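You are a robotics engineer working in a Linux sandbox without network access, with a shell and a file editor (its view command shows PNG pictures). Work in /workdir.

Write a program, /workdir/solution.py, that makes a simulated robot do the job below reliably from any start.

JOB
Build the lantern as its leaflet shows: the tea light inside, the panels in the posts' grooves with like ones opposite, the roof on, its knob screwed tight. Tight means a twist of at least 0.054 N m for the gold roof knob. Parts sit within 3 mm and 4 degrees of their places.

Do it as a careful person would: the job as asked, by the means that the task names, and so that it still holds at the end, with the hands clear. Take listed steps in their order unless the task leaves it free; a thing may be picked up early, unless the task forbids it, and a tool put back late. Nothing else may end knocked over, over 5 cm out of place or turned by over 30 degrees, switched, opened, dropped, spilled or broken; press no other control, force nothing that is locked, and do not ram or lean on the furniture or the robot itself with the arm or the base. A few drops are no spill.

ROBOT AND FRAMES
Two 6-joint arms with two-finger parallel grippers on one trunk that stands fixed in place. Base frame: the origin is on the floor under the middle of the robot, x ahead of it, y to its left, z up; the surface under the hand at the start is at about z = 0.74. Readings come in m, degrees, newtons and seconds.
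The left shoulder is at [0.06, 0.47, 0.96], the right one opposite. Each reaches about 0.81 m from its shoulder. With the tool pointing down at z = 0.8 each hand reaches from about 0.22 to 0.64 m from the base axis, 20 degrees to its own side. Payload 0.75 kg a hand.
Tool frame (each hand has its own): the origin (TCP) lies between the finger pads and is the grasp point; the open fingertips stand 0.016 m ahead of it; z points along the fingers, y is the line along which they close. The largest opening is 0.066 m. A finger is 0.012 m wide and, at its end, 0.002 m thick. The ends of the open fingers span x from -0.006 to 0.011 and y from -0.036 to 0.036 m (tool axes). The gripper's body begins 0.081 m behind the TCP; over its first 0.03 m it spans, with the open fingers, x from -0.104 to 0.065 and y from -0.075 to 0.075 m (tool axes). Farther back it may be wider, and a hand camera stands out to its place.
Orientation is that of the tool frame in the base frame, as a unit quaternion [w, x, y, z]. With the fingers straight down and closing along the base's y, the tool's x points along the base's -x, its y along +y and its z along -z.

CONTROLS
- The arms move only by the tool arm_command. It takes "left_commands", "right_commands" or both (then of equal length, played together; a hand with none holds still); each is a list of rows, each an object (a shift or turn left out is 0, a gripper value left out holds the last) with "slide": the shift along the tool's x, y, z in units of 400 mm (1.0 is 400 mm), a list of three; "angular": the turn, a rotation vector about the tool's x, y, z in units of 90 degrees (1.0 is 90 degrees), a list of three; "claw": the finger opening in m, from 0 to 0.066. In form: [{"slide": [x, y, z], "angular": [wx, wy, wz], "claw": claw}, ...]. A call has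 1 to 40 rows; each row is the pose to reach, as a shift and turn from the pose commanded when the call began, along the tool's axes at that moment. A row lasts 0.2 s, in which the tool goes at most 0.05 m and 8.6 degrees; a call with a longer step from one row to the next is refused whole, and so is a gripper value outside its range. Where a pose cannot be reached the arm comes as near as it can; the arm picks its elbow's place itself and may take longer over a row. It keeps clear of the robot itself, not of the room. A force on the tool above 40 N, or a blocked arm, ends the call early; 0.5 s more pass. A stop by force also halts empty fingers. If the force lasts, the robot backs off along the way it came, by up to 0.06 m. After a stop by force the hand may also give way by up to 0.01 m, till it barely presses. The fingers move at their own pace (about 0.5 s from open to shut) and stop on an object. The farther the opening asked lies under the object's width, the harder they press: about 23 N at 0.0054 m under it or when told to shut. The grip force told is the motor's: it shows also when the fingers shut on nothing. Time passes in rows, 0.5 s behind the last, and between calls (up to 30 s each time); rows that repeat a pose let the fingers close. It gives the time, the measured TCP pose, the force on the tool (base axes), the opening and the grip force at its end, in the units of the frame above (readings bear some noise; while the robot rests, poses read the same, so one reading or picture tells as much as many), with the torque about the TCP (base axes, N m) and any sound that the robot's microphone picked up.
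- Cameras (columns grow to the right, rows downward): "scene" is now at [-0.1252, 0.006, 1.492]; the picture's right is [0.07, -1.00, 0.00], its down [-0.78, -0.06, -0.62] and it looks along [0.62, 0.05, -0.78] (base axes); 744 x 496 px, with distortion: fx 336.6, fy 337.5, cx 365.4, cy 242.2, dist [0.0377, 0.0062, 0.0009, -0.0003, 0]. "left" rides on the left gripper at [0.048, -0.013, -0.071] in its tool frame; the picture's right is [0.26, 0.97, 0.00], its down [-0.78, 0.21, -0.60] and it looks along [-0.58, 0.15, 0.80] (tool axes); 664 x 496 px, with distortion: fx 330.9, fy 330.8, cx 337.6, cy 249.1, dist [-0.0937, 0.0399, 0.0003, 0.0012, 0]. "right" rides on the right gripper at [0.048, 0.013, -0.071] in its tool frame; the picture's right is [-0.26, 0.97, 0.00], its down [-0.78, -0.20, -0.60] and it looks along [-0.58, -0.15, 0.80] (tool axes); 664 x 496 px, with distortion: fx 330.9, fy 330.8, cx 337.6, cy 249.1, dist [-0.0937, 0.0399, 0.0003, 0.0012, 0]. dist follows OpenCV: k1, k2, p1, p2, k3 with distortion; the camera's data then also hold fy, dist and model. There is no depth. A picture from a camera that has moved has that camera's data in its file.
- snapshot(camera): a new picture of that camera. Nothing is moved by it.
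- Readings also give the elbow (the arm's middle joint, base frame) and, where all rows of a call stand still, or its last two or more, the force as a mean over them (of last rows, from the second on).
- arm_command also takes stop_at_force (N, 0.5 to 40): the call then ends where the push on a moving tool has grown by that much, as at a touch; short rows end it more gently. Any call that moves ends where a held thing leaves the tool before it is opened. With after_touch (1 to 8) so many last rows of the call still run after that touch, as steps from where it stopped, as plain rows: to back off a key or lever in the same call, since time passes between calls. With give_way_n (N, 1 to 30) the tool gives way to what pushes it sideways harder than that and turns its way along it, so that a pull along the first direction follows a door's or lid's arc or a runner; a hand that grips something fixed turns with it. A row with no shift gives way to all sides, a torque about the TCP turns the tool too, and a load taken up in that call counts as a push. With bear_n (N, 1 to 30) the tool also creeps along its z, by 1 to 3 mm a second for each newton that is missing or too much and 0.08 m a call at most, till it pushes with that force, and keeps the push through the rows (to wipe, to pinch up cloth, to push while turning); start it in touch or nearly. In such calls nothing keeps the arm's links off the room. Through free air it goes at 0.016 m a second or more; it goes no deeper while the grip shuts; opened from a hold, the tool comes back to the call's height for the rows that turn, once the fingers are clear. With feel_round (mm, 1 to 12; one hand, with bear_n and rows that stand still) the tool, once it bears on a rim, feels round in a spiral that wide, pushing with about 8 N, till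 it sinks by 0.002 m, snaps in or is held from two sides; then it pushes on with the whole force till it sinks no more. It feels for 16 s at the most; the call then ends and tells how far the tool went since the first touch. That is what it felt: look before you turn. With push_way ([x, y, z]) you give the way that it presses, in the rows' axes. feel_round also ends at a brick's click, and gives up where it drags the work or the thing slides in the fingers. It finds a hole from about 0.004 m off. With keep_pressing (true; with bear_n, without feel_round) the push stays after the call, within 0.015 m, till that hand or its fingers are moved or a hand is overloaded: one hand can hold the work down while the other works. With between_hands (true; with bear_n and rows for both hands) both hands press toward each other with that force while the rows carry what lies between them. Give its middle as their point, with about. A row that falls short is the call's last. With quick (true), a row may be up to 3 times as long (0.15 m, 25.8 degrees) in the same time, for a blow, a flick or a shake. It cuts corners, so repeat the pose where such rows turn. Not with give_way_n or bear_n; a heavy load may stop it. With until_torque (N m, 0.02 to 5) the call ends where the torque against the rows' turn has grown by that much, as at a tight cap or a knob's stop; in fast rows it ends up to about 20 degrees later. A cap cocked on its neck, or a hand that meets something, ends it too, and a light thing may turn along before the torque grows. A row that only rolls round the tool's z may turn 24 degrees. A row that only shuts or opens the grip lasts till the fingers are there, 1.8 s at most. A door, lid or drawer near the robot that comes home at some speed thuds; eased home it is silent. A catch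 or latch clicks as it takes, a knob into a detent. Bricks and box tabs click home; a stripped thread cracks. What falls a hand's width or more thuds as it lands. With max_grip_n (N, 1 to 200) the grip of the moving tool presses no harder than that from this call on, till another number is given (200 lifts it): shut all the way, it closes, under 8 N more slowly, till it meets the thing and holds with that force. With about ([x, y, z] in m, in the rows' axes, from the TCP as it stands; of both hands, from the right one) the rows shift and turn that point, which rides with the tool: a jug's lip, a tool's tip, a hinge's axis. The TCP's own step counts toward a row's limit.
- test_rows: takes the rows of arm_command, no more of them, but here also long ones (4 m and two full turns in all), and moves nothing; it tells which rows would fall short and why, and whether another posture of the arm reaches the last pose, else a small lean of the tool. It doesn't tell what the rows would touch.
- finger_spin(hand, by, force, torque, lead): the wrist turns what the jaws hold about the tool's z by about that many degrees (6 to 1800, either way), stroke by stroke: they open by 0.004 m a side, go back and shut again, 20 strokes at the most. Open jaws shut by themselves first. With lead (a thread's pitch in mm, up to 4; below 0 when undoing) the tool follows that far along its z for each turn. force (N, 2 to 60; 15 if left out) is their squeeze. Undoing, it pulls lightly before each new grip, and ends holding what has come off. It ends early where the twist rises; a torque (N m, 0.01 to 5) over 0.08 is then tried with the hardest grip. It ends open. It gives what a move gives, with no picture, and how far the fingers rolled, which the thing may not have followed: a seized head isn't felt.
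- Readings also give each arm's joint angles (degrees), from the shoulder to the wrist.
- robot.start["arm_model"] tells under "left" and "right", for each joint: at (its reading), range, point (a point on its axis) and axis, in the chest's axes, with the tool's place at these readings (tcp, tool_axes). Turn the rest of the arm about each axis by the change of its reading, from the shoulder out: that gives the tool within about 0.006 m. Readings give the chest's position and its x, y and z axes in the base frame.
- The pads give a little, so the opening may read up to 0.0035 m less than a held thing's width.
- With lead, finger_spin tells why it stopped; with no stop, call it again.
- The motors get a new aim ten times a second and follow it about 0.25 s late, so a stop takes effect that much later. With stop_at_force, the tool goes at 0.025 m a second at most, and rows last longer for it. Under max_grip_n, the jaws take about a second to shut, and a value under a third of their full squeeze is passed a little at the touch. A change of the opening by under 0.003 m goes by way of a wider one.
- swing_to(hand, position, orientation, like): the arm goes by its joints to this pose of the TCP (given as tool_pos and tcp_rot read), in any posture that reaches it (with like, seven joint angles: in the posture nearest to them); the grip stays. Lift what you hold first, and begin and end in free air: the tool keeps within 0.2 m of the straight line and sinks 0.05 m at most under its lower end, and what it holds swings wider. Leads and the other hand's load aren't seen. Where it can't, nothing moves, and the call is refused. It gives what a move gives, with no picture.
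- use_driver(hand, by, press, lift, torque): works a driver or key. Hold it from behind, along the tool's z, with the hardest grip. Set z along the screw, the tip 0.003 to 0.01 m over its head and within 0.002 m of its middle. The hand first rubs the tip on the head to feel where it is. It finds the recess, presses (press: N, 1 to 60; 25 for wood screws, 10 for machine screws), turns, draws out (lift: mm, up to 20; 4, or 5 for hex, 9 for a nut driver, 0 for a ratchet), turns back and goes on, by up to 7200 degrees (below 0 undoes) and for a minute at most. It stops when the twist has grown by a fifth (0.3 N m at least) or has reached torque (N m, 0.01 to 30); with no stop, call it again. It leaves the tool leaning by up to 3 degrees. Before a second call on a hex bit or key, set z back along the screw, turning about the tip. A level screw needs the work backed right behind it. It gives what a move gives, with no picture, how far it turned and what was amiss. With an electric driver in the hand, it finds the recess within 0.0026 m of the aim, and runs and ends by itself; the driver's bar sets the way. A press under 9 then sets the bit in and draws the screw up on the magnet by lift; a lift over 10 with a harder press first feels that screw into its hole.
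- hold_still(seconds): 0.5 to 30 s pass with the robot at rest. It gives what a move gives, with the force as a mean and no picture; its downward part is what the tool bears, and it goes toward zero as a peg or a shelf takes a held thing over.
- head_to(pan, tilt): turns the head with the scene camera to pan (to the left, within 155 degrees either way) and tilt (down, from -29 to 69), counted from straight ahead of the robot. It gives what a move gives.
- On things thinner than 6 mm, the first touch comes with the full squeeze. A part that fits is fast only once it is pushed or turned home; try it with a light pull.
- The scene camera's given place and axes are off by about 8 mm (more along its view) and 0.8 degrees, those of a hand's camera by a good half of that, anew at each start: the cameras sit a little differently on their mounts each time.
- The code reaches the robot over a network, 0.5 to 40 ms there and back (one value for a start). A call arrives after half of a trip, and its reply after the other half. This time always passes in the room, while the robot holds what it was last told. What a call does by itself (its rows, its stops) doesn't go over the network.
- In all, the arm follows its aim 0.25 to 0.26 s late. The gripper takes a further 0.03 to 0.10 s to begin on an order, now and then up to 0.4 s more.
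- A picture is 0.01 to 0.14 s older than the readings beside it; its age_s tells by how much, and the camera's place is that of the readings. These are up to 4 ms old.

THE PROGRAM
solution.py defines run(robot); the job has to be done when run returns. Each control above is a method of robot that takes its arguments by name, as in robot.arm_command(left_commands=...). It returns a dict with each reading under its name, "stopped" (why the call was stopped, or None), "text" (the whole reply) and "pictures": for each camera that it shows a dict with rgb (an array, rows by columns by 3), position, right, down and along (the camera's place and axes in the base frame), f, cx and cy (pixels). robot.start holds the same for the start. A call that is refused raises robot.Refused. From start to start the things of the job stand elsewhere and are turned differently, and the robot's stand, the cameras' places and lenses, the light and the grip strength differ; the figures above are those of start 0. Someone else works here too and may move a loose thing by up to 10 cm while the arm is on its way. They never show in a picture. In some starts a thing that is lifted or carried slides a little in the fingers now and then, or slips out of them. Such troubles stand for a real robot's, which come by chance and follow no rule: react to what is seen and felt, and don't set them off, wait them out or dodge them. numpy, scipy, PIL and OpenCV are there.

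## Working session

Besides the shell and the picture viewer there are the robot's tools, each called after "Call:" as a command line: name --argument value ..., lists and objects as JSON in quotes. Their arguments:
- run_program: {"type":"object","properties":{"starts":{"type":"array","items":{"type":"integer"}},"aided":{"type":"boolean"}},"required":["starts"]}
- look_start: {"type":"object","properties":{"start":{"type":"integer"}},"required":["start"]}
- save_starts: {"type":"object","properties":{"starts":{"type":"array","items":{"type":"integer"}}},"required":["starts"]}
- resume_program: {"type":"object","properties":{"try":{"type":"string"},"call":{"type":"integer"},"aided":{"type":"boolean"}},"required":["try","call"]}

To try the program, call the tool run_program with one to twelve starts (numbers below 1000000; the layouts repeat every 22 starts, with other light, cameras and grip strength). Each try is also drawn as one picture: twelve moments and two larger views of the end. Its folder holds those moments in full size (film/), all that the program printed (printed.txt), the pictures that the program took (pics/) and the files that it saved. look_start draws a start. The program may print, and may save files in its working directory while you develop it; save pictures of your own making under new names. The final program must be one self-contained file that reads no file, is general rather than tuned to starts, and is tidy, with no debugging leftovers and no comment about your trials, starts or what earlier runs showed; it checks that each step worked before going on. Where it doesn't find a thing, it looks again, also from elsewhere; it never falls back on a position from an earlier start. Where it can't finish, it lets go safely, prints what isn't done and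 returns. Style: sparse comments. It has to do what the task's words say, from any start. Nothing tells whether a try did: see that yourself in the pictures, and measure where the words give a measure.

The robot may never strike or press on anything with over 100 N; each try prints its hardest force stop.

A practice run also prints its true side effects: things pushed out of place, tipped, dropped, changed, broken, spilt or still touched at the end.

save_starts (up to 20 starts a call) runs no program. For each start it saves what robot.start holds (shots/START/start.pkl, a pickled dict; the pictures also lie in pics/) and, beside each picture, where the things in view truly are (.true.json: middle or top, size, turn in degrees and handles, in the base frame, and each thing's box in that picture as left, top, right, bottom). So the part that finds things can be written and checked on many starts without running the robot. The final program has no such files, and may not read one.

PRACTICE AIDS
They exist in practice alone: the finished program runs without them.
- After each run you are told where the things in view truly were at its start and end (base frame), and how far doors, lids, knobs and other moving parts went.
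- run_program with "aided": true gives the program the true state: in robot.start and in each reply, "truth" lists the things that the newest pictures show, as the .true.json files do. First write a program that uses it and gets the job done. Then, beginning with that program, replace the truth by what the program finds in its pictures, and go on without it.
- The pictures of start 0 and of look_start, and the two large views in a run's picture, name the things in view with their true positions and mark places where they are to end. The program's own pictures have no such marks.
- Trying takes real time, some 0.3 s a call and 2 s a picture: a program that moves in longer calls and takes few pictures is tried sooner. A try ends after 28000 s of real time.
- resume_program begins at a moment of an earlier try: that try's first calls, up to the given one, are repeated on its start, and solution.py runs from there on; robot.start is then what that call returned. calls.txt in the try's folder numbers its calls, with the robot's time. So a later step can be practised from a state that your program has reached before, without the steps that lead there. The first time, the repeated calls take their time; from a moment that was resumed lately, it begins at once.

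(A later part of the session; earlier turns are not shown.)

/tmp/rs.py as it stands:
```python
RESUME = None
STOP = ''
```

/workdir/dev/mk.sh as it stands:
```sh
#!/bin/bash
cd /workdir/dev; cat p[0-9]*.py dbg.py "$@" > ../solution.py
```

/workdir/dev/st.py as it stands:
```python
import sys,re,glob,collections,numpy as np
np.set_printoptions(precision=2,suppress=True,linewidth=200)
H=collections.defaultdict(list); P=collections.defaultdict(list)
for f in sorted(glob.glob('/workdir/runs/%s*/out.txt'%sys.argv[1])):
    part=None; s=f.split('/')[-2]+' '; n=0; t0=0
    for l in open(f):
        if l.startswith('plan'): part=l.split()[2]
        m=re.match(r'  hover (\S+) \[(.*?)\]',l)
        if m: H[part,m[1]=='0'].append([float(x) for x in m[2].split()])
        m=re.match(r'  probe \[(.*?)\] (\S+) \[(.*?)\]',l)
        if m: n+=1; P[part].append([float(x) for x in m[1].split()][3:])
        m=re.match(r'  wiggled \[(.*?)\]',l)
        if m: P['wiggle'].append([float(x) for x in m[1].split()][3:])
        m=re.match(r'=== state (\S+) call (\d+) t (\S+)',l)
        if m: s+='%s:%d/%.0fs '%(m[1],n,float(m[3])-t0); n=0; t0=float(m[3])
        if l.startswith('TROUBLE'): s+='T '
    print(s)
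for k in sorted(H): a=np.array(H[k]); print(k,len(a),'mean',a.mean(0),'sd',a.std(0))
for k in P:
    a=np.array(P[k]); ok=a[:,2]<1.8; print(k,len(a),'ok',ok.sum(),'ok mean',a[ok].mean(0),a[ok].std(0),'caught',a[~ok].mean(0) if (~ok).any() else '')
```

Call:
run_program --starts '[1,3,5,6,15,18,21,16]' --aided true

```text
start 1: the program ran to its end; ended at 869 s after 524 calls; force stops 0; side effects: none; picture: runs/032_start1/film.png
truly, at the start (base frame, m): battery tea light middle [0.426, 0.222, 0.771], turned 3.0 degrees; grooved corner post middle [0.31, -0.125, 0.809], turned 0.0 degrees; grooved corner post middle [0.31, -0.175, 0.809], turned 0.0 degrees; grooved corner post middle [0.31, -0.225, 0.809], turned 90.0 degrees; grooved corner post middle [0.31, -0.275, 0.809], turned -90.0 degrees; white snowflake panel middle [0.499, 0.17, 0.8], turned -90.0 degrees; red star panel middle [0.459, -0.25, 0.8], turned -90.0 degrees; white snowflake panel middle [0.499, -0.13, 0.8], turned -90.0 degrees; red star panel middle [0.459, 0.29, 0.8], turned -90.0 degrees; lantern roof middle [0.334, 0.23, 0.781], turned -87.0 degrees; gold roof knob middle [0.558, 0.13, 0.767], turned -53.0 degrees; blue project board middle [0.4, 0.02, 0.754], turned -90.0 degrees; lantern base middle [0.44, 0.02, 0.761], turned -90.0 degrees; lantern leaflet middle [0.723, -0.087, 0.873], turned -95.0 degrees
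truly, at the end (base frame, m): grooved corner post middle [0.38, -0.035, 0.813], turned -179.0 degrees; grooved corner post middle [0.379, 0.049, 0.813], turned 91.0 degrees; grooved corner post middle [0.463, 0.051, 0.813], turned 2.0 degrees; white snowflake panel middle [0.38, 0.007, 0.818], turned -89.0 degrees; red star panel middle [0.421, 0.05, 0.818], turned -179.0 degrees; lantern roof middle [0.421, 0.008, 0.892], turned -179.0 degrees; gold roof knob middle [0.421, 0.008, 0.93], turned -39.0 degrees; red mailer right front ear middle [0.275, 0.595, 0.741], turned to -0.0 degrees (shut 90.0, open 0.0); red mailer right wall top middle [0.36, 0.554, 0.741], turned to 0.0 degrees (shut 90.0, open 0.0); red mailer right outer wall middle [0.36, 0.587, 0.741], turned to -0.0 degrees (shut 90.0, open 0.0); red mailer right inner wall middle [0.36, 0.522, 0.741], turned to 0.0 degrees (shut 90.0, open 0.0); red mailer front wall middle [0.274, 0.71, 0.741], turned to 0.0 degrees (shut 90.0, open 0.0); red mailer right back ear middle [0.445, 0.595, 0.741], turned to 0.0 degrees (shut 90.0, open 0.0); red mailer middle [0.36, 0.71, 0.741], turned -90.0 degrees; address label middle [0.526, 0.46, 0.815], turned -90.0 degrees; red mailer back wall middle [0.446, 0.71, 0.741], turned to -0.0 degrees (shut 90.0, open 0.0)
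truly, parts that move: red mailer right front ear turns from 90 (shut) to 0 (open) degrees: -0 at the start, -0 to -0 on the way, -0 at the end; red mailer right wall top turns from 90 (shut) to 0 (open) degrees: 0 at the start, 0 to 0 on the way, 0 at the end; red mailer right outer wall turns from 90 (shut) to 0 (open) degrees: -0 at the start, -0 to -0 on the way, -0 at the end; red mailer right inner wall turns from 90 (shut) to 0 (open) degrees: 0 at the start, 0 to 0 on the way, 0 at the end; red mailer front wall turns from 90 (shut) to 0 (open) degrees: 0 at the start, 0 to 0 on the way, 0 at the end; red mailer right back ear turns from 90 (shut) to 0 (open) degrees: 0 at the start, 0 to 0 on the way, 0 at the end; red mailer back wall turns from 90 (shut) to 0 (open) degrees: -0 at the start, -0 to -0 on the way, -0 at the end

start 3: the program crashed; ended at 733 s after 474 calls; force stops 0; side effects: none; picture: runs/032_start3/film.png
truly, at the start (base frame, m): battery tea light middle [0.31, 0.047, 0.771], turned -52.0 degrees; grooved corner post middle [0.36, -0.175, 0.809], turned 0.0 degrees; grooved corner post middle [0.36, -0.225, 0.809], turned 0.0 degrees; grooved corner post middle [0.36, -0.275, 0.809], turned 90.0 degrees; grooved corner post middle [0.36, -0.325, 0.809], turned -90.0 degrees; white snowflake panel middle [0.549, 0.12, 0.8], turned -90.0 degrees; red star panel middle [0.509, -0.3, 0.8], turned -90.0 degrees; white snowflake panel middle [0.549, -0.18, 0.8], turned -90.0 degrees; red star panel middle [0.509, 0.24, 0.8], turned -90.0 degrees; lantern roof middle [0.404, 0.248, 0.781], turned 79.0 degrees; gold roof knob middle [0.614, -0.083, 0.767], turned -60.0 degrees; blue project board middle [0.45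, -0.03, 0.754], turned -90.0 degrees; lantern base middle [0.49, -0.03, 0.761], turned -90.0 degrees
truly, at the end (base frame, m): grooved corner post middle [0.378, 0.011, 0.813], turned 91.0 degrees; grooved corner post middle [0.379, -0.074, 0.813], turned -179.0 degrees; grooved corner post middle [0.463, -0.073, 0.813], turned -89.0 degrees; grooved corner post middle [0.462, 0.012, 0.813], turned 1.0 degrees; white snowflake panel middle [0.462, -0.03, 0.818], turned -89.0 degrees; red star panel middle [0.42, -0.073, 0.818], turned -179.0 degrees; white snowflake panel middle [0.378, -0.032, 0.818], turned -89.0 degrees; red star panel middle [0.419, 0.011, 0.818], turned -179.0 degrees; lantern roof middle [0.42, -0.031, 0.892], turned 0.0 degrees; gold roof knob middle [0.66, -0.076, 0.754], turned -129.0 degrees; lantern leaflet middle [0.775, -0.012, 0.873], turned -93.0 degrees; lantern base middle [0.42, -0.031, 0.761], turned -89.0 degrees; blue project board middle [0.381, -0.031, 0.754], turned -89.0 degrees; red mailer right front ear middle [0.325, 0.545, 0.741], turned to -0.0 degrees (shut 90.0, open 0.0); red mailer front wall middle [0.324, 0.66, 0.741], turned to 0.0 degrees (shut 90.0, open 0.0); red mailer right outer wall middle [0.41, 0.537, 0.741], turned to -0.0 degrees (shut 90.0, open 0.0)
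truly, parts that move: red mailer right front ear turns from 90 (shut) to 0 (open) degrees: -0 at the start, -0 to -0 on the way, -0 at the end; red mailer front wall turns from 90 (shut) to 0 (open) degrees: 0 at the start, 0 to 0 on the way, 0 at the end; red mailer right outer wall turns from 90 (shut) to 0 (open) degrees: -0 at the start, -0 to -0 on the way, -0 at the end; red mailer right wall top turns from 90 (shut) to 0 (open) degrees: 0 at the start, 0 to 0 on the way, 0 at the end; red mailer right inner wall turns from 90 (shut) to 0 (open) degrees: 0 at the start, 0 to 0 on the way, 0 at the end; red mailer right back ear turns from 90 (shut) to 0 (open) degrees: 0 at the start, 0 to 0 on the way, 0 at the end
Trying again: the knob is nowhere to be seen
Traceback (most recent call last):
  File "solution.py", line 1529, in bring_near
    self.set_aside(part)
    ~~~~~~~~~~~~~~^^^^^^
  File "solution.py", line 1521, in set_aside
    raise OutOfReach("no arm reaches the " + part.name)
<run_path>.OutOfReach: no arm reaches the knob

During handling of the above exception, another exception occurred:

Traceback (most recent call last):
  File "solution.py", line 1814, in run
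    else: b.place(*b.steps()[k - 2])
          ~~~~~~~^^^^^^^^^^^^^^^^^^^
  File "solution.py", line 1728, in place
    self.persist(part, step)
    ~~~~~~~~~~~~^^^^^^^^^^^^
  File "solution.py", line 1698, in persist
    self.bring_near(part)
    ~~~~~~~~~~~~~~~^^^^^^
  File "solution.py", line 1533, in bring_near
    self.set_aside(part)
    ~~~~~~~~~~~~~~^^^^^^
  File "solution.py", line 1521, in set_aside
    raise OutOfReach("no arm reaches the " + part.name)
<run_path>.OutOfReach: no arm reaches the knob

start 5: the program ran to its end; ended at 766 s after 426 calls; force stops 0; side effects: none; picture: runs/032_start5/film.png
truly, at the start (base frame, m): battery tea light middle [0.445, 0.147, 0.771], turned 145.0 degrees; grooved corner post middle [0.36, -0.175, 0.809], turned 0.0 degrees; grooved corner post middle [0.36, -0.225, 0.809], turned 0.0 degrees; grooved corner post middle [0.36, -0.275, 0.809], turned 90.0 degrees; grooved corner post middle [0.36, -0.325, 0.809], turned -90.0 degrees; white snowflake panel middle [0.549, 0.12, 0.8], turned -90.0 degrees; red star panel middle [0.509, -0.3, 0.8], turned -90.0 degrees; white snowflake panel middle [0.549, -0.18, 0.8], turned -90.0 degrees; red star panel middle [0.509, 0.24, 0.8], turned -90.0 degrees; lantern roof middle [0.378, 0.293, 0.781], turned -40.0 degrees; gold roof knob middle [0.441, -0.144, 0.767], turned -36.0 degrees; blue project board middle [0.45, -0.03, 0.754], turned -90.0 degrees; lantern base middle [0.49, -0.03, 0.761], turned -90.0 degrees
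truly, at the end (base frame, m): grooved corner post middle [0.441, -0.083, 0.813], turned 180.0 degrees; grooved corner post middle [0.44, 0.001, 0.813], turned 90.0 degrees; grooved corner post middle [0.524, 0.001, 0.813], turned 0.0 degrees; white snowflake panel middle [0.44, -0.041, 0.818], turned -90.0 degrees; red star panel middle [0.482, 0.001, 0.818], turned 180.0 degrees; lantern roof middle [0.482, -0.041, 0.893], turned -91.0 degrees; gold roof knob middle [0.482, -0.041, 0.93], turned -172.0 degrees; red mailer right front ear middle [0.325, 0.545, 0.741], turned to -0.0 degrees (shut 90.0, open 0.0); red mailer front wall middle [0.324, 0.66, 0.741], turned to 0.0 degrees (shut 90.0, open 0.0); red mailer right outer wall middle [0.41, 0.537, 0.741], turned to -0.0 degrees (shut 90.0, open 0.0); red mailer right wall top middle [0.41, 0.504, 0.741], turned to 0.0 degrees (shut 90.0, open 0.0); red mailer right inner wall middle [0.41, 0.472, 0.741], turned to 0.0 degrees (shut 90.0, open 0.0); red mailer middle [0.41, 0.66, 0.741], turned -90.0 degrees; red mailer right back ear middle [0.494, 0.545, 0.741], turned to 0.0 degrees (shut 90.0, open 0.0); red mailer left front ear middle [0.325, 0.775, 0.741], turned to -0.0 degrees (shut 90.0, open 0.0); red mailer back wall middle [0.496, 0.66, 0.741], turned to -0.0 degrees (shut 90.0, open 0.0)
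truly, parts that move: red mailer right front ear turns from 90 (shut) to 0 (open) degrees: -0 at the start, -0 to -0 on the way, -0 at the end; red mailer front wall turns from 90 (shut) to 0 (open) degrees: 0 at the start, 0 to 0 on the way, 0 at the end; red mailer right outer wall turns from 90 (shut) to 0 (open) degrees: -0 at the start, -0 to -0 on the way, -0 at the end; red mailer right wall top turns from 90 (shut) to 0 (open) degrees: 0 at the start, 0 to 0 on the way, 0 at the end; red mailer right inner wall turns from 90 (shut) to 0 (open) degrees: 0 at the start, 0 to 0 on the way, 0 at the end; red mailer right back ear turns from 90 (shut) to 0 (open) degrees: 0 at the start, 0 to 0 on the way, 0 at the end; red mailer left front ear turns from 90 (shut) to 0 (open) degrees: -0 at the start, -0 to -0 on the way, -0 at the end; red mailer back wall turns from 90 (shut) to 0 (open) degrees: -0 at the start, -0 to -0 on the way, -0 at the end

start 6: the program crashed; ended at 579 s after 475 calls; force stops 0; side effects: lantern panel0 is still touched; picture: runs/032_start6/film.png
truly, at the start (base frame, m): battery tea light middle [0.319, 0.194, 0.765], turned 52.0 degrees; grooved corner post middle [0.41, -0.175, 0.809], turned 0.0 degrees; grooved corner post middle [0.41, -0.225, 0.809], turned 0.0 degrees; grooved corner post middle [0.41, -0.275, 0.809], turned 90.0 degrees; grooved corner post middle [0.41, -0.325, 0.809], turned -90.0 degrees; white snowflake panel middle [0.599, 0.12, 0.8], turned -90.0 degrees; red star panel middle [0.559, -0.3, 0.8], turned -90.0 degrees; white snowflake panel middle [0.599, -0.18, 0.8], turned -90.0 degrees; red star panel middle [0.559, 0.24, 0.8], turned -90.0 degrees; lantern roof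 middle [0.465, 0.229, 0.781], turned 114.0 degrees; gold roof knob middle [0.369, 0.125, 0.767], turned -68.0 degrees; blue project board middle [0.5, -0.03, 0.754], turned -90.0 degrees; lantern base middle [0.54, -0.03, 0.761], turned -90.0 degrees
truly, at the end (base frame, m): grooved corner post middle [0.42, -0.298, 0.821], turned 177.0 degrees; grooved corner post middle [0.424, -0.214, 0.814], turned 87.0 degrees; grooved corner post middle [0.503, -0.302, 0.822], turned -93.0 degrees; grooved corner post middle [0.508, -0.219, 0.815], turned -93.0 degrees; white snowflake panel middle [0.504, -0.244, 0.92], turned -89.0 degrees; red star panel middle [0.48, -0.512, 0.8], turned -90.0 degrees; white snowflake panel middle [0.422, -0.255, 0.822], turned -93.0 degrees; red star panel middle [0.479, 0.027, 0.8], turned -90.0 degrees; lantern roof middle [0.388, 0.017, 0.781], turned 114.0 degrees; gold roof knob middle [0.291, -0.083, 0.767], turned -70.0 degrees; lantern base middle [0.464, -0.263, 0.766], turned -93.0 degrees; blue project board middle [0.422, -0.242, 0.754], turned -90.0 degrees; red mailer right front ear middle [0.375, 0.545, 0.741], turned to -0.0 degrees (shut 90.0, open 0.0); red mailer front wall middle [0.374, 0.66, 0.741], turned to 0.0 degrees (shut 90.0, open 0.0); red mailer right outer wall middle [0.46, 0.537, 0.741], turned to -0.0 degrees (shut 90.0, open 0.0); red mailer right wall top middle [0.46, 0.504, 0.741], turned to 0.0 degrees (shut 90.0, open 0.0)
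truly, parts that move: red mailer right front ear turns from 90 (shut) to 0 (open) degrees: -0 at the start, -0 to -0 on the way, -0 at the end; red mailer front wall turns from 90 (shut) to 0 (open) degrees: 0 at the start, 0 to 0 on the way, 0 at the end; red mailer right outer wall turns from 90 (shut) to 0 (open) degrees: -0 at the start, -0 to -0 on the way, -0 at the end; red mailer right wall top turns from 90 (shut) to 0 (open) degrees: 0 at the start, 0 to 0 on the way, 0 at the end; red mailer right inner wall turns from 90 (shut) to 0 (open) degrees: 0 at the start, 0 to 0 on the way, 0 at the end; red mailer right back ear turns from 90 (shut) to 0 (open) degrees: 0 at the start, 0 to 0 on the way, 0 at the end
Trying again: the panel does not go in
Trying again: the panel is not seen in the fingers
Trying again: a pose is out of reach
Trying again: a pose is out of reach
Trying again: a pose is out of reach
Trying again: a pose is out of reach
Trying again: a pose is out of reach
Trying again: a pose is out of reach
Traceback (most recent call last):
  File "solution.py", line 1814, in run
    else: b.place(*b.steps()[k - 2])
          ~~~~~~~^^^^^^^^^^^^^^^^^^^
  File "solution.py", line 1728, in place
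    self.persist(part, step)
    ~~~~~~~~~~~~^^^^^^^^^^^^
  File "solution.py", line 1711, in persist
    raise Trouble("the " + part.name + " could not be placed")
<run_path>.Trouble: the panel could not be placed

start 15: the program ran to its end; ended at 928 s after 529 calls; force stops 0; side effects: none; picture: runs/032_start15/film.png
truly, at the start (base frame, m): battery tea light middle [0.568, 0.275, 0.771], turned -128.0 degrees; grooved corner post middle [0.36, -0.125, 0.809], turned 0.0 degrees; grooved corner post middle [0.36, -0.175, 0.809], turned 0.0 degrees; grooved corner post middle [0.36, -0.225, 0.809], turned 90.0 degrees; grooved corner post middle [0.36, -0.275, 0.809], turned -90.0 degrees; white snowflake panel middle [0.549, 0.17, 0.8], turned -90.0 degrees; red star panel middle [0.509, -0.25, 0.8], turned -90.0 degrees; white snowflake panel middle [0.549, -0.13, 0.8], turned -90.0 degrees; red star panel middle [0.509, 0.29, 0.8], turned -90.0 degrees; lantern roof middle [0.321, 0.354, 0.78], turned -176.0 degrees; gold roof knob middle [0.418, -0.242, 0.767], turned -53.0 degrees; blue project board middle [0.45, 0.02, 0.754], turned -90.0 degrees; lantern base middle [0.49, 0.02, 0.761], turned -90.0 degrees; lantern leaflet middle [0.737, 0.017, 0.873], turned -90.0 degrees
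truly, at the end (base frame, m): grooved corner post middle [0.439, -0.042, 0.813], turned 180.0 degrees; grooved corner post middle [0.439, 0.042, 0.813], turned 90.0 degrees; grooved corner post middle [0.523, 0.043, 0.813], turned 0.0 degrees; white snowflake panel middle [0.439, 0.0, 0.818], turned -90.0 degrees; red star panel middle [0.481, 0.043, 0.818], turned 180.0 degrees; lantern roof middle [0.481, 0.001, 0.892], turned 179.0 degrees; gold roof knob middle [0.481, 0.001, 0.93], turned 49.0 degrees; red mailer right front ear middle [0.325, 0.595, 0.741], turned to -0.0 degrees (shut 90.0, open 0.0); red mailer right wall top middle [0.41, 0.554, 0.741], turned to 0.0 degrees (shut 90.0, open 0.0); red mailer right outer wall middle [0.41, 0.587, 0.741], turned to -0.0 degrees (shut 90.0, open 0.0); red mailer right inner wall middle [0.41, 0.522, 0.741], turned to 0.0 degrees (shut 90.0, open 0.0); red mailer front wall middle [0.324, 0.71, 0.741], turned to 0.0 degrees (shut 90.0, open 0.0); red mailer middle [0.41, 0.71, 0.741], turned -90.0 degrees; red mailer right back ear middle [0.495, 0.595, 0.741], turned to 0.0 degrees (shut 90.0, open 0.0); address label middle [0.576, 0.46, 0.815], turned -90.0 degrees; red mailer back wall middle [0.496, 0.71, 0.741], turned to -0.0 degrees (shut 90.0, open 0.0)
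truly, parts that move: red mailer right front ear turns from 90 (shut) to 0 (open) degrees: -0 at the start, -0 to -0 on the way, -0 at the end; red mailer right wall top turns from 90 (shut) to 0 (open) degrees: 0 at the start, 0 to 0 on the way, 0 at the end; red mailer right outer wall turns from 90 (shut) to 0 (open) degrees: -0 at the start, -0 to -0 on the way, -0 at the end; red mailer right inner wall turns from 90 (shut) to 0 (open) degrees: 0 at the start, 0 to 0 on the way, 0 at the end; red mailer front wall turns from 90 (shut) to 0 (open) degrees: 0 at the start, 0 to 0 on the way, 0 at the end; red mailer right back ear turns from 90 (shut) to 0 (open) degrees: 0 at the start, 0 to 0 on the way, 0 at the end; red mailer back wall turns from 90 (shut) to 0 (open) degrees: -0 at the start, -0 to -0 on the way, -0 at the end

start 18: the program crashed; ended at 1191 s after 1213 calls; force stops 0; side effects: lantern panel0 is still touched; picture: runs/032_start18/film.png
truly, at the start (base frame, m): battery tea light middle [0.392, 0.03, 0.771], turned 93.0 degrees; grooved corner post middle [0.41, -0.175, 0.809], turned 0.0 degrees; grooved corner post middle [0.41, -0.225, 0.809], turned 0.0 degrees; grooved corner post middle [0.41, -0.275, 0.809], turned 90.0 degrees; grooved corner post middle [0.41, -0.325, 0.809], turned -90.0 degrees; white snowflake panel middle [0.599, 0.12, 0.8], turned -90.0 degrees; red star panel middle [0.559, -0.3, 0.8], turned -90.0 degrees; white snowflake panel middle [0.599, -0.18, 0.8], turned -90.0 degrees; red star panel middle [0.559, 0.24, 0.8], turned -90.0 degrees; lantern roof middle [0.362, 0.289, 0.78], turned -90.0 degrees; gold roof knob middle [0.489, 0.156, 0.767], turned -71.0 degrees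; blue project board middle [0.5, -0.03, 0.754], turned -90.0 degrees; lantern base middle [0.54, -0.03, 0.761], turned -90.0 degrees
truly, at the end (base frame, m): battery tea light middle [0.466, -0.228, 0.783], turned -179.0 degrees; grooved corner post middle [0.426, -0.269, 0.813], turned -179.0 degrees; grooved corner post middle [0.425, -0.185, 0.813], turned 91.0 degrees; grooved corner post middle [0.51, -0.268, 0.813], turned -89.0 degrees; grooved corner post middle [0.509, -0.184, 0.813], turned -89.0 degrees; white snowflake panel middle [0.487, -0.234, 0.937], turned -92.0 degrees; red star panel middle [0.488, -0.497, 0.8], turned -89.0 degrees; white snowflake panel middle [0.426, -0.227, 0.818], turned -89.0 degrees; red star panel middle [0.481, 0.042, 0.8], turned -89.0 degrees; lantern roof middle [0.32, -0.044, 0.781], turned 90.0 degrees; gold roof knob middle [0.413, -0.042, 0.767], turned -70.0 degrees; lantern base middle [0.467, -0.227, 0.761], turned -89.0 degrees; blue project board middle [0.427, -0.228, 0.754], turned -89.0 degrees; red mailer right front ear middle [0.375, 0.545, 0.741], turned to -0.0 degrees (shut 90.0, open 0.0); red mailer front wall middle [0.374, 0.66, 0.741], turned to 0.0 degrees (shut 90.0, open 0.0); red mailer right outer wall middle [0.46, 0.537, 0.741], turned to -0.0 degrees (shut 90.0, open 0.0)
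truly, parts that move: red mailer right front ear turns from 90 (shut) to 0 (open) degrees: -0 at the start, -0 to -0 on the way, -0 at the end; red mailer front wall turns from 90 (shut) to 0 (open) degrees: 0 at the start, 0 to 0 on the way, 0 at the end; red mailer right outer wall turns from 90 (shut) to 0 (open) degrees: -0 at the start, -0 to -0 on the way, -0 at the end; red mailer right wall top turns from 90 (shut) to 0 (open) degrees: 0 at the start, 0 to 0 on the way, 0 at the end; red mailer right inner wall turns from 90 (shut) to 0 (open) degrees: 0 at the start, 0 to 0 on the way, 0 at the end; red mailer right back ear turns from 90 (shut) to 0 (open) degrees: 0 at the start, 0 to 0 on the way, 0 at the end
Trying again: the panel does not go in
Trying again: the panel does not go in
Trying again: the panel does not go in
Trying again: the panel does not go in
Trying again: the panel does not go in
Trying again: a move ended early: out of reach
Trying again: a pose is out of reach
Trying again: a pose is out of reach
Traceback (most recent call last):
  File "solution.py", line 1814, in run
    else: b.place(*b.steps()[k - 2])
          ~~~~~~~^^^^^^^^^^^^^^^^^^^
  File "solution.py", line 1728, in place
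    self.persist(part, step)
    ~~~~~~~~~~~~^^^^^^^^^^^^
  File "solution.py", line 1711, in persist
    raise Trouble("the " + part.name + " could not be placed")
<run_path>.Trouble: the panel could not be placed

start 21: the program ran to its end; ended at 831 s after 453 calls; force stops 0; side effects: none; picture: runs/032_start21/film.png
truly, at the start (base frame, m): battery tea light middle [0.52, 0.399, 0.771], turned -64.0 degrees; grooved corner post middle [0.31, -0.075, 0.809], turned 0.0 degrees; grooved corner post middle [0.31, -0.125, 0.809], turned 0.0 degrees; grooved corner post middle [0.31, -0.175, 0.809], turned 90.0 degrees; grooved corner post middle [0.31, -0.225, 0.809], turned -90.0 degrees; white snowflake panel middle [0.499, 0.22, 0.8], turned -90.0 degrees; red star panel middle [0.459, -0.2, 0.8], turned -90.0 degrees; white snowflake panel middle [0.499, -0.08, 0.8], turned -90.0 degrees; red star panel middle [0.459, 0.34, 0.8], turned -90.0 degrees; lantern roof middle [0.376, 0.377, 0.781], turned 100.0 degrees; gold roof knob middle [0.509, -0.231, 0.767], turned -104.0 degrees; blue project board middle [0.4, 0.07, 0.754], turned -90.0 degrees; lantern base middle [0.44, 0.07, 0.761], turned -90.0 degrees
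truly, at the end (base frame, m): grooved corner post middle [0.382, 0.014, 0.813], turned 180.0 degrees; grooved corner post middle [0.382, 0.098, 0.813], turned 89.0 degrees; grooved corner post middle [0.466, 0.098, 0.813], turned -1.0 degrees; red star panel middle [0.425, 0.099, 0.818], turned 180.0 degrees; white snowflake panel middle [0.382, 0.056, 0.818], turned -90.0 degrees; lantern roof middle [0.424, 0.056, 0.892], turned 90.0 degrees; gold roof knob middle [0.424, 0.056, 0.93], turned 21.0 degrees; red mailer right inner wall middle [0.36, 0.572, 0.741], turned to 0.0 degrees (shut 90.0, open 0.0); red mailer right wall top middle [0.36, 0.604, 0.741], turned to 0.0 degrees (shut 90.0, open 0.0); red mailer right front ear middle [0.275, 0.645, 0.741], turned to -0.0 degrees (shut 90.0, open 0.0); red mailer right outer wall middle [0.36, 0.637, 0.741], turned to -0.0 degrees (shut 90.0, open 0.0); address label middle [0.526, 0.51, 0.815], turned -90.0 degrees; red mailer right back ear middle [0.445, 0.645, 0.741], turned to 0.0 degrees (shut 90.0, open 0.0); red mailer front wall middle [0.274, 0.76, 0.741], turned to 0.0 degrees (shut 90.0, open 0.0); red mailer middle [0.36, 0.76, 0.741], turned -90.0 degrees; label feeder middle [0.566, 0.51, 0.777], turned -90.0 degrees
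truly, parts that move: red mailer right inner wall turns from 90 (shut) to 0 (open) degrees: 0 at the start, 0 to 0 on the way, 0 at the end; red mailer right wall top turns from 90 (shut) to 0 (open) degrees: 0 at the start, 0 to 0 on the way, 0 at the end; red mailer right front ear turns from 90 (shut) to 0 (open) degrees: -0 at the start, -0 to -0 on the way, -0 at the end; red mailer right outer wall turns from 90 (shut) to 0 (open) degrees: -0 at the start, -0 to -0 on the way, -0 at the end; red mailer right back ear turns from 90 (shut) to 0 (open) degrees: 0 at the start, 0 to 0 on the way, 0 at the end; red mailer right lid wing turns from 90 (shut) to 0 (open) degrees: 0 at the start, 0 to 0 on the way, 0 at the end; red mailer front wall turns from 90 (shut) to 0 (open) degrees: 0 at the start, 0 to 0 on the way, 0 at the end

start 16: the program ran to its end; ended at 914 s after 525 calls; force stops 0; side effects: none; picture: runs/032_start16/film.png
truly, at the start (base frame, m): battery tea light middle [0.335, -0.015, 0.771], turned -89.0 degrees; grooved corner post middle [0.36, -0.125, 0.809], turned 0.0 degrees; grooved corner post middle [0.36, -0.175, 0.809], turned 0.0 degrees; grooved corner post middle [0.36, -0.225, 0.809], turned 90.0 degrees; grooved corner post middle [0.36, -0.275, 0.809], turned -90.0 degrees; white snowflake panel middle [0.549, 0.17, 0.8], turned -90.0 degrees; red star panel middle [0.509, -0.25, 0.8], turned -90.0 degrees; white snowflake panel middle [0.549, -0.13, 0.8], turned -90.0 degrees; red star panel middle [0.509, 0.29, 0.8], turned -90.0 degrees; lantern roof middle [0.337, 0.347, 0.781], turned 48.0 degrees; blue project board middle [0.45, 0.02, 0.754], turned -90.0 degrees; lantern base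 middle [0.49, 0.02, 0.761], turned -90.0 degrees
truly, at the end (base frame, m): grooved corner post middle [0.441, 0.044, 0.813], turned 89.0 degrees; grooved corner post middle [0.44, -0.04, 0.813], turned 178.0 degrees; grooved corner post middle [0.525, 0.043, 0.813], turned -2.0 degrees; white snowflake panel middle [0.441, 0.002, 0.818], turned -91.0 degrees; red star panel middle [0.484, 0.044, 0.818], turned 179.0 degrees; lantern roof middle [0.483, 0.002, 0.892], turned -2.0 degrees; gold roof knob middle [0.483, 0.002, 0.93], turned 113.0 degrees; red mailer right front ear middle [0.325, 0.595, 0.741], turned to -0.0 degrees (shut 90.0, open 0.0); red mailer right wall top middle [0.41, 0.554, 0.741], turned to 0.0 degrees (shut 90.0, open 0.0); red mailer right outer wall middle [0.41, 0.587, 0.741], turned to -0.0 degrees (shut 90.0, open 0.0); red mailer right inner wall middle [0.41, 0.522, 0.741], turned to 0.0 degrees (shut 90.0, open 0.0); red mailer front wall middle [0.324, 0.71, 0.741], turned to 0.0 degrees (shut 90.0, open 0.0); red mailer middle [0.41, 0.71, 0.741], turned -90.0 degrees; red mailer right back ear middle [0.495, 0.595, 0.741], turned to 0.0 degrees (shut 90.0, open 0.0); address label middle [0.576, 0.46, 0.815], turned -90.0 degrees; red mailer back wall middle [0.496, 0.71, 0.741], turned to -0.0 degrees (shut 90.0, open 0.0)
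truly, parts that move: red mailer right front ear turns from 90 (shut) to 0 (open) degrees: -0 at the start, -0 to -0 on the way, -0 at the end; red mailer right wall top turns from 90 (shut) to 0 (open) degrees: 0 at the start, 0 to 0 on the way, 0 at the end; red mailer right outer wall turns from 90 (shut) to 0 (open) degrees: -0 at the start, -0 to -0 on the way, -0 at the end; red mailer right inner wall turns from 90 (shut) to 0 (open) degrees: 0 at the start, 0 to 0 on the way, 0 at the end; red mailer front wall turns from 90 (shut) to 0 (open) degrees: 0 at the start, 0 to 0 on the way, 0 at the end; red mailer right back ear turns from 90 (shut) to 0 (open) degrees: 0 at the start, 0 to 0 on the way, 0 at the end; red mailer back wall turns from 90 (shut) to 0 (open) degrees: -0 at the start, -0 to -0 on the way, -0 at the end
```

```bash
cd /workdir/dev; python3 st.py 032
```

```text
032_start1 survey:0/50s T T in:0/77s light:1/40s post0:1/35s post1:1/36s post2:1/46s post3:1/40s panel0:1/27s panel1:1/34s panel2:1/48s panel3:1/64s roof:1/42s T knob:0/283s back:0/48s 
032_start15 survey:0/50s in:0/139s light:1/52s post0:1/36s post1:1/45s post2:1/27s post3:1/38s panel0:1/34s panel1:1/39s panel2:1/46s panel3:1/49s roof:1/43s knob:0/284s back:0/47s 
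032_start16 survey:0/50s in:0/67s light:1/48s post0:1/45s post1:1/32s post2:1/53s post3:1/37s panel0:1/36s panel1:1/29s panel2:1/36s panel3:1/55s roof:1/34s T knob:0/346s back:0/47s 
032_start18 survey:0/46s in:0/87s light:1/34s post0:1/30s post1:1/44s post2:2/72s post3:1/31s panel0:1/28s T T T T T T T T crash:67/820s 
032_start21 survey:0/47s in:0/108s light:1/34s post0:1/23s post1:1/36s post2:1/41s post3:1/38s panel0:2/49s panel1:1/33s panel2:1/39s panel3:1/54s roof:1/23s knob:0/255s back:0/51s 
032_start3 survey:0/47s T T T in:0/255s light:1/43s post0:1/37s post1:1/31s post2:1/45s post3:1/32s panel0:1/35s panel1:1/32s panel2:1/43s panel3:1/51s roof:1/32s T T crash:0/49s 
032_start5 survey:0/49s in:0/63s light:1/35s post0:1/36s post1:1/30s post2:1/38s post3:1/39s panel0:1/30s panel1:1/29s panel2:1/38s panel3:1/54s roof:1/28s T knob:0/253s back:0/43s 
032_start6 survey:0/47s in:0/95s light:1/46s post0:1/30s post1:1/38s post2:1/50s post3:1/40s panel0:1/36s T T T T T T T T crash:19/198s 
('knob', False) 60 mean [ 0.01  0.14 -0.08] sd [0.68 0.87 1.1 ]
('knob', True) 34 mean [-0.07 -0.17 -0.46] sd [0.74 1.06 1.56]
('panel', False) 320 mean [ 0.   -0.01 -0.06] sd [0.8  0.76 1.9 ]
('panel', True) 204 mean [ 0.06 -0.01  0.06] sd [0.93 0.79 1.78]
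('post', False) 130 mean [ 0.03 -0.03 -0.12] sd [0.79 0.82 0.85]
('post', True) 85 mean [-0.04  0.14  0.06] sd [0.94 0.88 1.05]
('roof', False) 34 mean [0.1  0.35 0.29] sd [0.99 1.13 1.43]
('roof', True) 19 mean [ 0.02 -0.2   0.01] sd [1.04 0.75 1.82]
('tea', False) 46 mean [-0.02 -0.09  0.04] sd [0.9  1.2  1.01]
('tea', True) 27 mean [ 0.56 -0.27  0.36] sd [0.95 1.51 1.88]
tea 8 ok 8 ok mean [-0.18 -0.29  0.2 ] [0.42 0.38 1.03] caught 
post 33 ok 18 ok mean [-0.18 -0.11 -0.04] [0.27 0.37 0.86] caught [1.62 1.19 4.38]
panel 113 ok 35 ok mean [ 0.06  0.04 -0.12] [0.82 0.96 1.1 ] caught [1.04 0.32 4.62]
roof 6 ok 6 ok mean [-0.02  0.37 -0.03] [0.76 0.8  0.74] caught 
wiggle 15 ok 14 ok mean [-0.71 -0.16 -2.16] [0.82 0.87 1.1 ] caught [1.51 5.43 4.45]
```

```bash
cd /workdir/dev; wc -l *.py; cat rs.sh; cat e11.py; cat dbg.py
```

```text
    24 a1.py
    31 a2.py
    33 a3.py
    11 a4.py
    65 dbg.py
    26 dims.py
    22 e1.py
    14 e10.py
    16 e11.py
    26 e12.py
    16 e13.py
    40 e2.py
    19 e3.py
    23 e4.py
    36 e5.py
    24 e6.py
    67 e7.py
    51 e8.py
    69 e9.py
    33 ex.py
    94 exlib.py
     1 fake.py
    28 k0.py
    58 ld.py
    13 m1.py
    18 mont.py
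   457 p1_core.py
   241 p2_parts.py
   214 p3_plan.py
   105 p4_rig.py
   113 p5_find.py
   415 p6_build.py
   190 p7_job.py
    16 pl.py
    16 sh.py
    20 st.py
     9 t.py
    22 t_find.py
    26 t_plan.py
    52 t_stage.py
    11 und.py
    27 v0.py
    60 v1.py
    43 v2.py
    13 x1.py
  2908 total
#!/bin/bash
# rs.sh RUN TAG [STOP] [file]
cd /workdir/dev
if [ -n "$1" ] && [ "$1" != - ]; then echo "RESUME = ('$1', '$2')" > /tmp/rs.py; grep "=== state $2 " ../runs/$1/out.txt; else echo "RESUME = None" > /tmp/rs.py; fi
echo "STOP = '$3'" >> /tmp/rs.py
./mk.sh /tmp/rs.py ${4:-e11.py}


def run(robot):
    if RESUME: b = restore(robot, '/workdir/runs/%s/state_%s.pkl' % RESUME)
    else: b = Builder(Counted(robot)); _B.append(b)
    names = ['survey', 'in', 'light', 'post0', 'post1', 'post2', 'post3', 'panel0', 'panel1', 'panel2', 'panel3', 'roof', 'knob', 'back']
    for k, name in list(enumerate(names))[names.index(RESUME[1]) + 1 if RESUME else 0:]:
        try:
            if name == 'survey': b.survey()
            elif name == 'in': b.prepare()
            elif name == 'back': b.move_back()
            else: b.place(*b.steps()[k - 2])
        except Exception:
            import traceback; note(traceback.format_exc()); save(b, 'crash'); raise
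        save(b, name)
        if name == STOP: return


import os, pickle
np.set_printoptions(precision=2, suppress=True, linewidth=220)
_out = open('out.txt', 'w') if 'runs' in os.getcwd() else None
_n = [0]; _truth = {}
U6 = np.array([57.3] * 3 + [1e3] * 3)
def show(T): return np.r_[T[:3, 3] * 1e3, yaw_of(T), tilt_of(T)]
def note(*a):
    print(*[round(float(x), 3) if isinstance(x, (float, np.floating)) else x for x in a], file=_out, flush=True)
def keep(pic, arm, reply):
    if _out is None: return
    _n[0] += 1
    d = {k: v for k, v in vars(pic).items() if k in ('K', 'dist', 'T', 'told', 'placed')}
    d['png'] = cv2.imencode('.png', pic.rgb)[1]; d['truth'] = reply.get('truth'); d['name'] = 'scene'
    if arm: d.update(name=arm.name, q=arm.q, cal=arm.cal, mount=arm.mount(), tool=arm.tool(), width=arm.width)
    pic.number = _n[0]; pic.truth = d['truth']
    note('  pic', _n[0])
    with open('pic%03d.pkl' % _n[0], 'wb') as f: pickle.dump(d, f)
    if d['truth'] and arm and _B: tell(d['truth'])
_B = []
def hear(reply):
    extra = [l for l in reply["text"].split("\n") if l and not l.startswith(("left_", "right_", "chest", "head", "time_s")) and "joints allow a turn" not in l]
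    if extra and extra != _truth.get('extra'): note("  HEAR", reply['time_s'], reply["stopped"], extra)
    _truth['extra'] = extra
def tell(truth):
    b = _B[0]; base = [t for t in truth if t['name'] == 'lantern base']
    if base: _truth['base'] = base[0]
    if 'base' not in _truth: return
    B = upright(np.array(_truth['base']['centre']) - [0, 0, 0.009], _truth['base']['yaw'] + 90); s = ''
    for t in truth:
        p = moved(inv(B), t['centre']) * 1e3
        if np.abs(p[:2]).max() < 70 and any(n in t['name'] for n in ('light', 'post', 'panel', 'roof', 'knob')):
            line = '%s(%.0f %.0f z%.0f y%.0f t%.0f) ' % (t['name'].split()[-1], p[0], p[1], (t['foot_top_z'][0] - 0.752) * 1e3, t['yaw'] - _truth['base']['yaw'] - 90, t['tilt'])
            if line not in _truth.setdefault('seen', set()): s += line; _truth['seen'].add(line)
    if s: note('    TRUE', s)
class Counted:
    def __init__(s, robot, n=0): s.r, s.n, s.start, s.Refused = robot, n, robot.start, robot.Refused
    def __getattr__(s, k):
        def call(**a):
            s.n += 1; return getattr(s.r, k)(**a)
        return call
def shapes(): return [POST, LIGHT, ROOF, KNOB, *PANELS.values()]
def save(b, tag):
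    d = {k: v for k, v in vars(b).items() if k not in ('robot', 'pictures', 'reply')}
    class P(pickle.Pickler):
        def persistent_id(s, o): return shapes().index(o) if isinstance(o, Shape) else None
        def reducer_override(s, o): return (globals_new, (type(o).__name__,), vars(o)) if isinstance(o, (Arm, Part)) and 0 else NotImplemented
    flat = dict(d); arms = [vars(a) for a in b.arms]; parts = [vars(p) for p in b.parts]
    for k in ('left', 'right', 'arms', 'arm', 'light', 'posts', 'panels', 'roof', 'knob', 'parts', 'loose'): flat.pop(k, None)
    flat['held'] = b.parts.index(b.held) if b.held else None
    with open('state_%s.pkl' % tag, 'wb') as f: P(f).dump((flat, arms, parts, b.robot.n, dict(_truth), b.robot.start['arm_model'] if 'arm_model' in b.robot.start else None))
    note('=== state', tag, 'call', b.robot.n, 't', b.reply['time_s'])
def restore(robot, path):
    class U(pickle.Unpickler):
        def persistent_load(s, i): return shapes()[i]
    flat, arms, parts, n, tr, _ = U(open(path, 'rb')).load()
    b = Builder.__new__(Builder); vars(b).update(flat); b.robot = Counted(robot, n); b.reply = robot.start; b.pictures = []
    b.left, b.right = b.arms = [Arm.__new__(Arm) for _ in arms]
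    for a, v in zip(b.arms, arms): a.push = np.zeros(3); vars(a).update(v); a.cal = np.r_[a.cal, np.zeros(len(CAL_SPREAD) - len(a.cal))]
    b.light, b.posts, b.panels, b.roof, b.knob = kit(); b.parts = [b.light, *b.posts, *b.panels, b.roof, b.knob]
    for p, v in zip(b.parts, parts): vars(p).update({k: x for k, x in v.items() if k not in ('grips',)})
    b.loose = [b.roof, b.light, b.knob]
    b.held = None if b.held is None else b.parts[b.held]; b.arm = b.right
    _truth.update(tr); _B.append(b); return b
```

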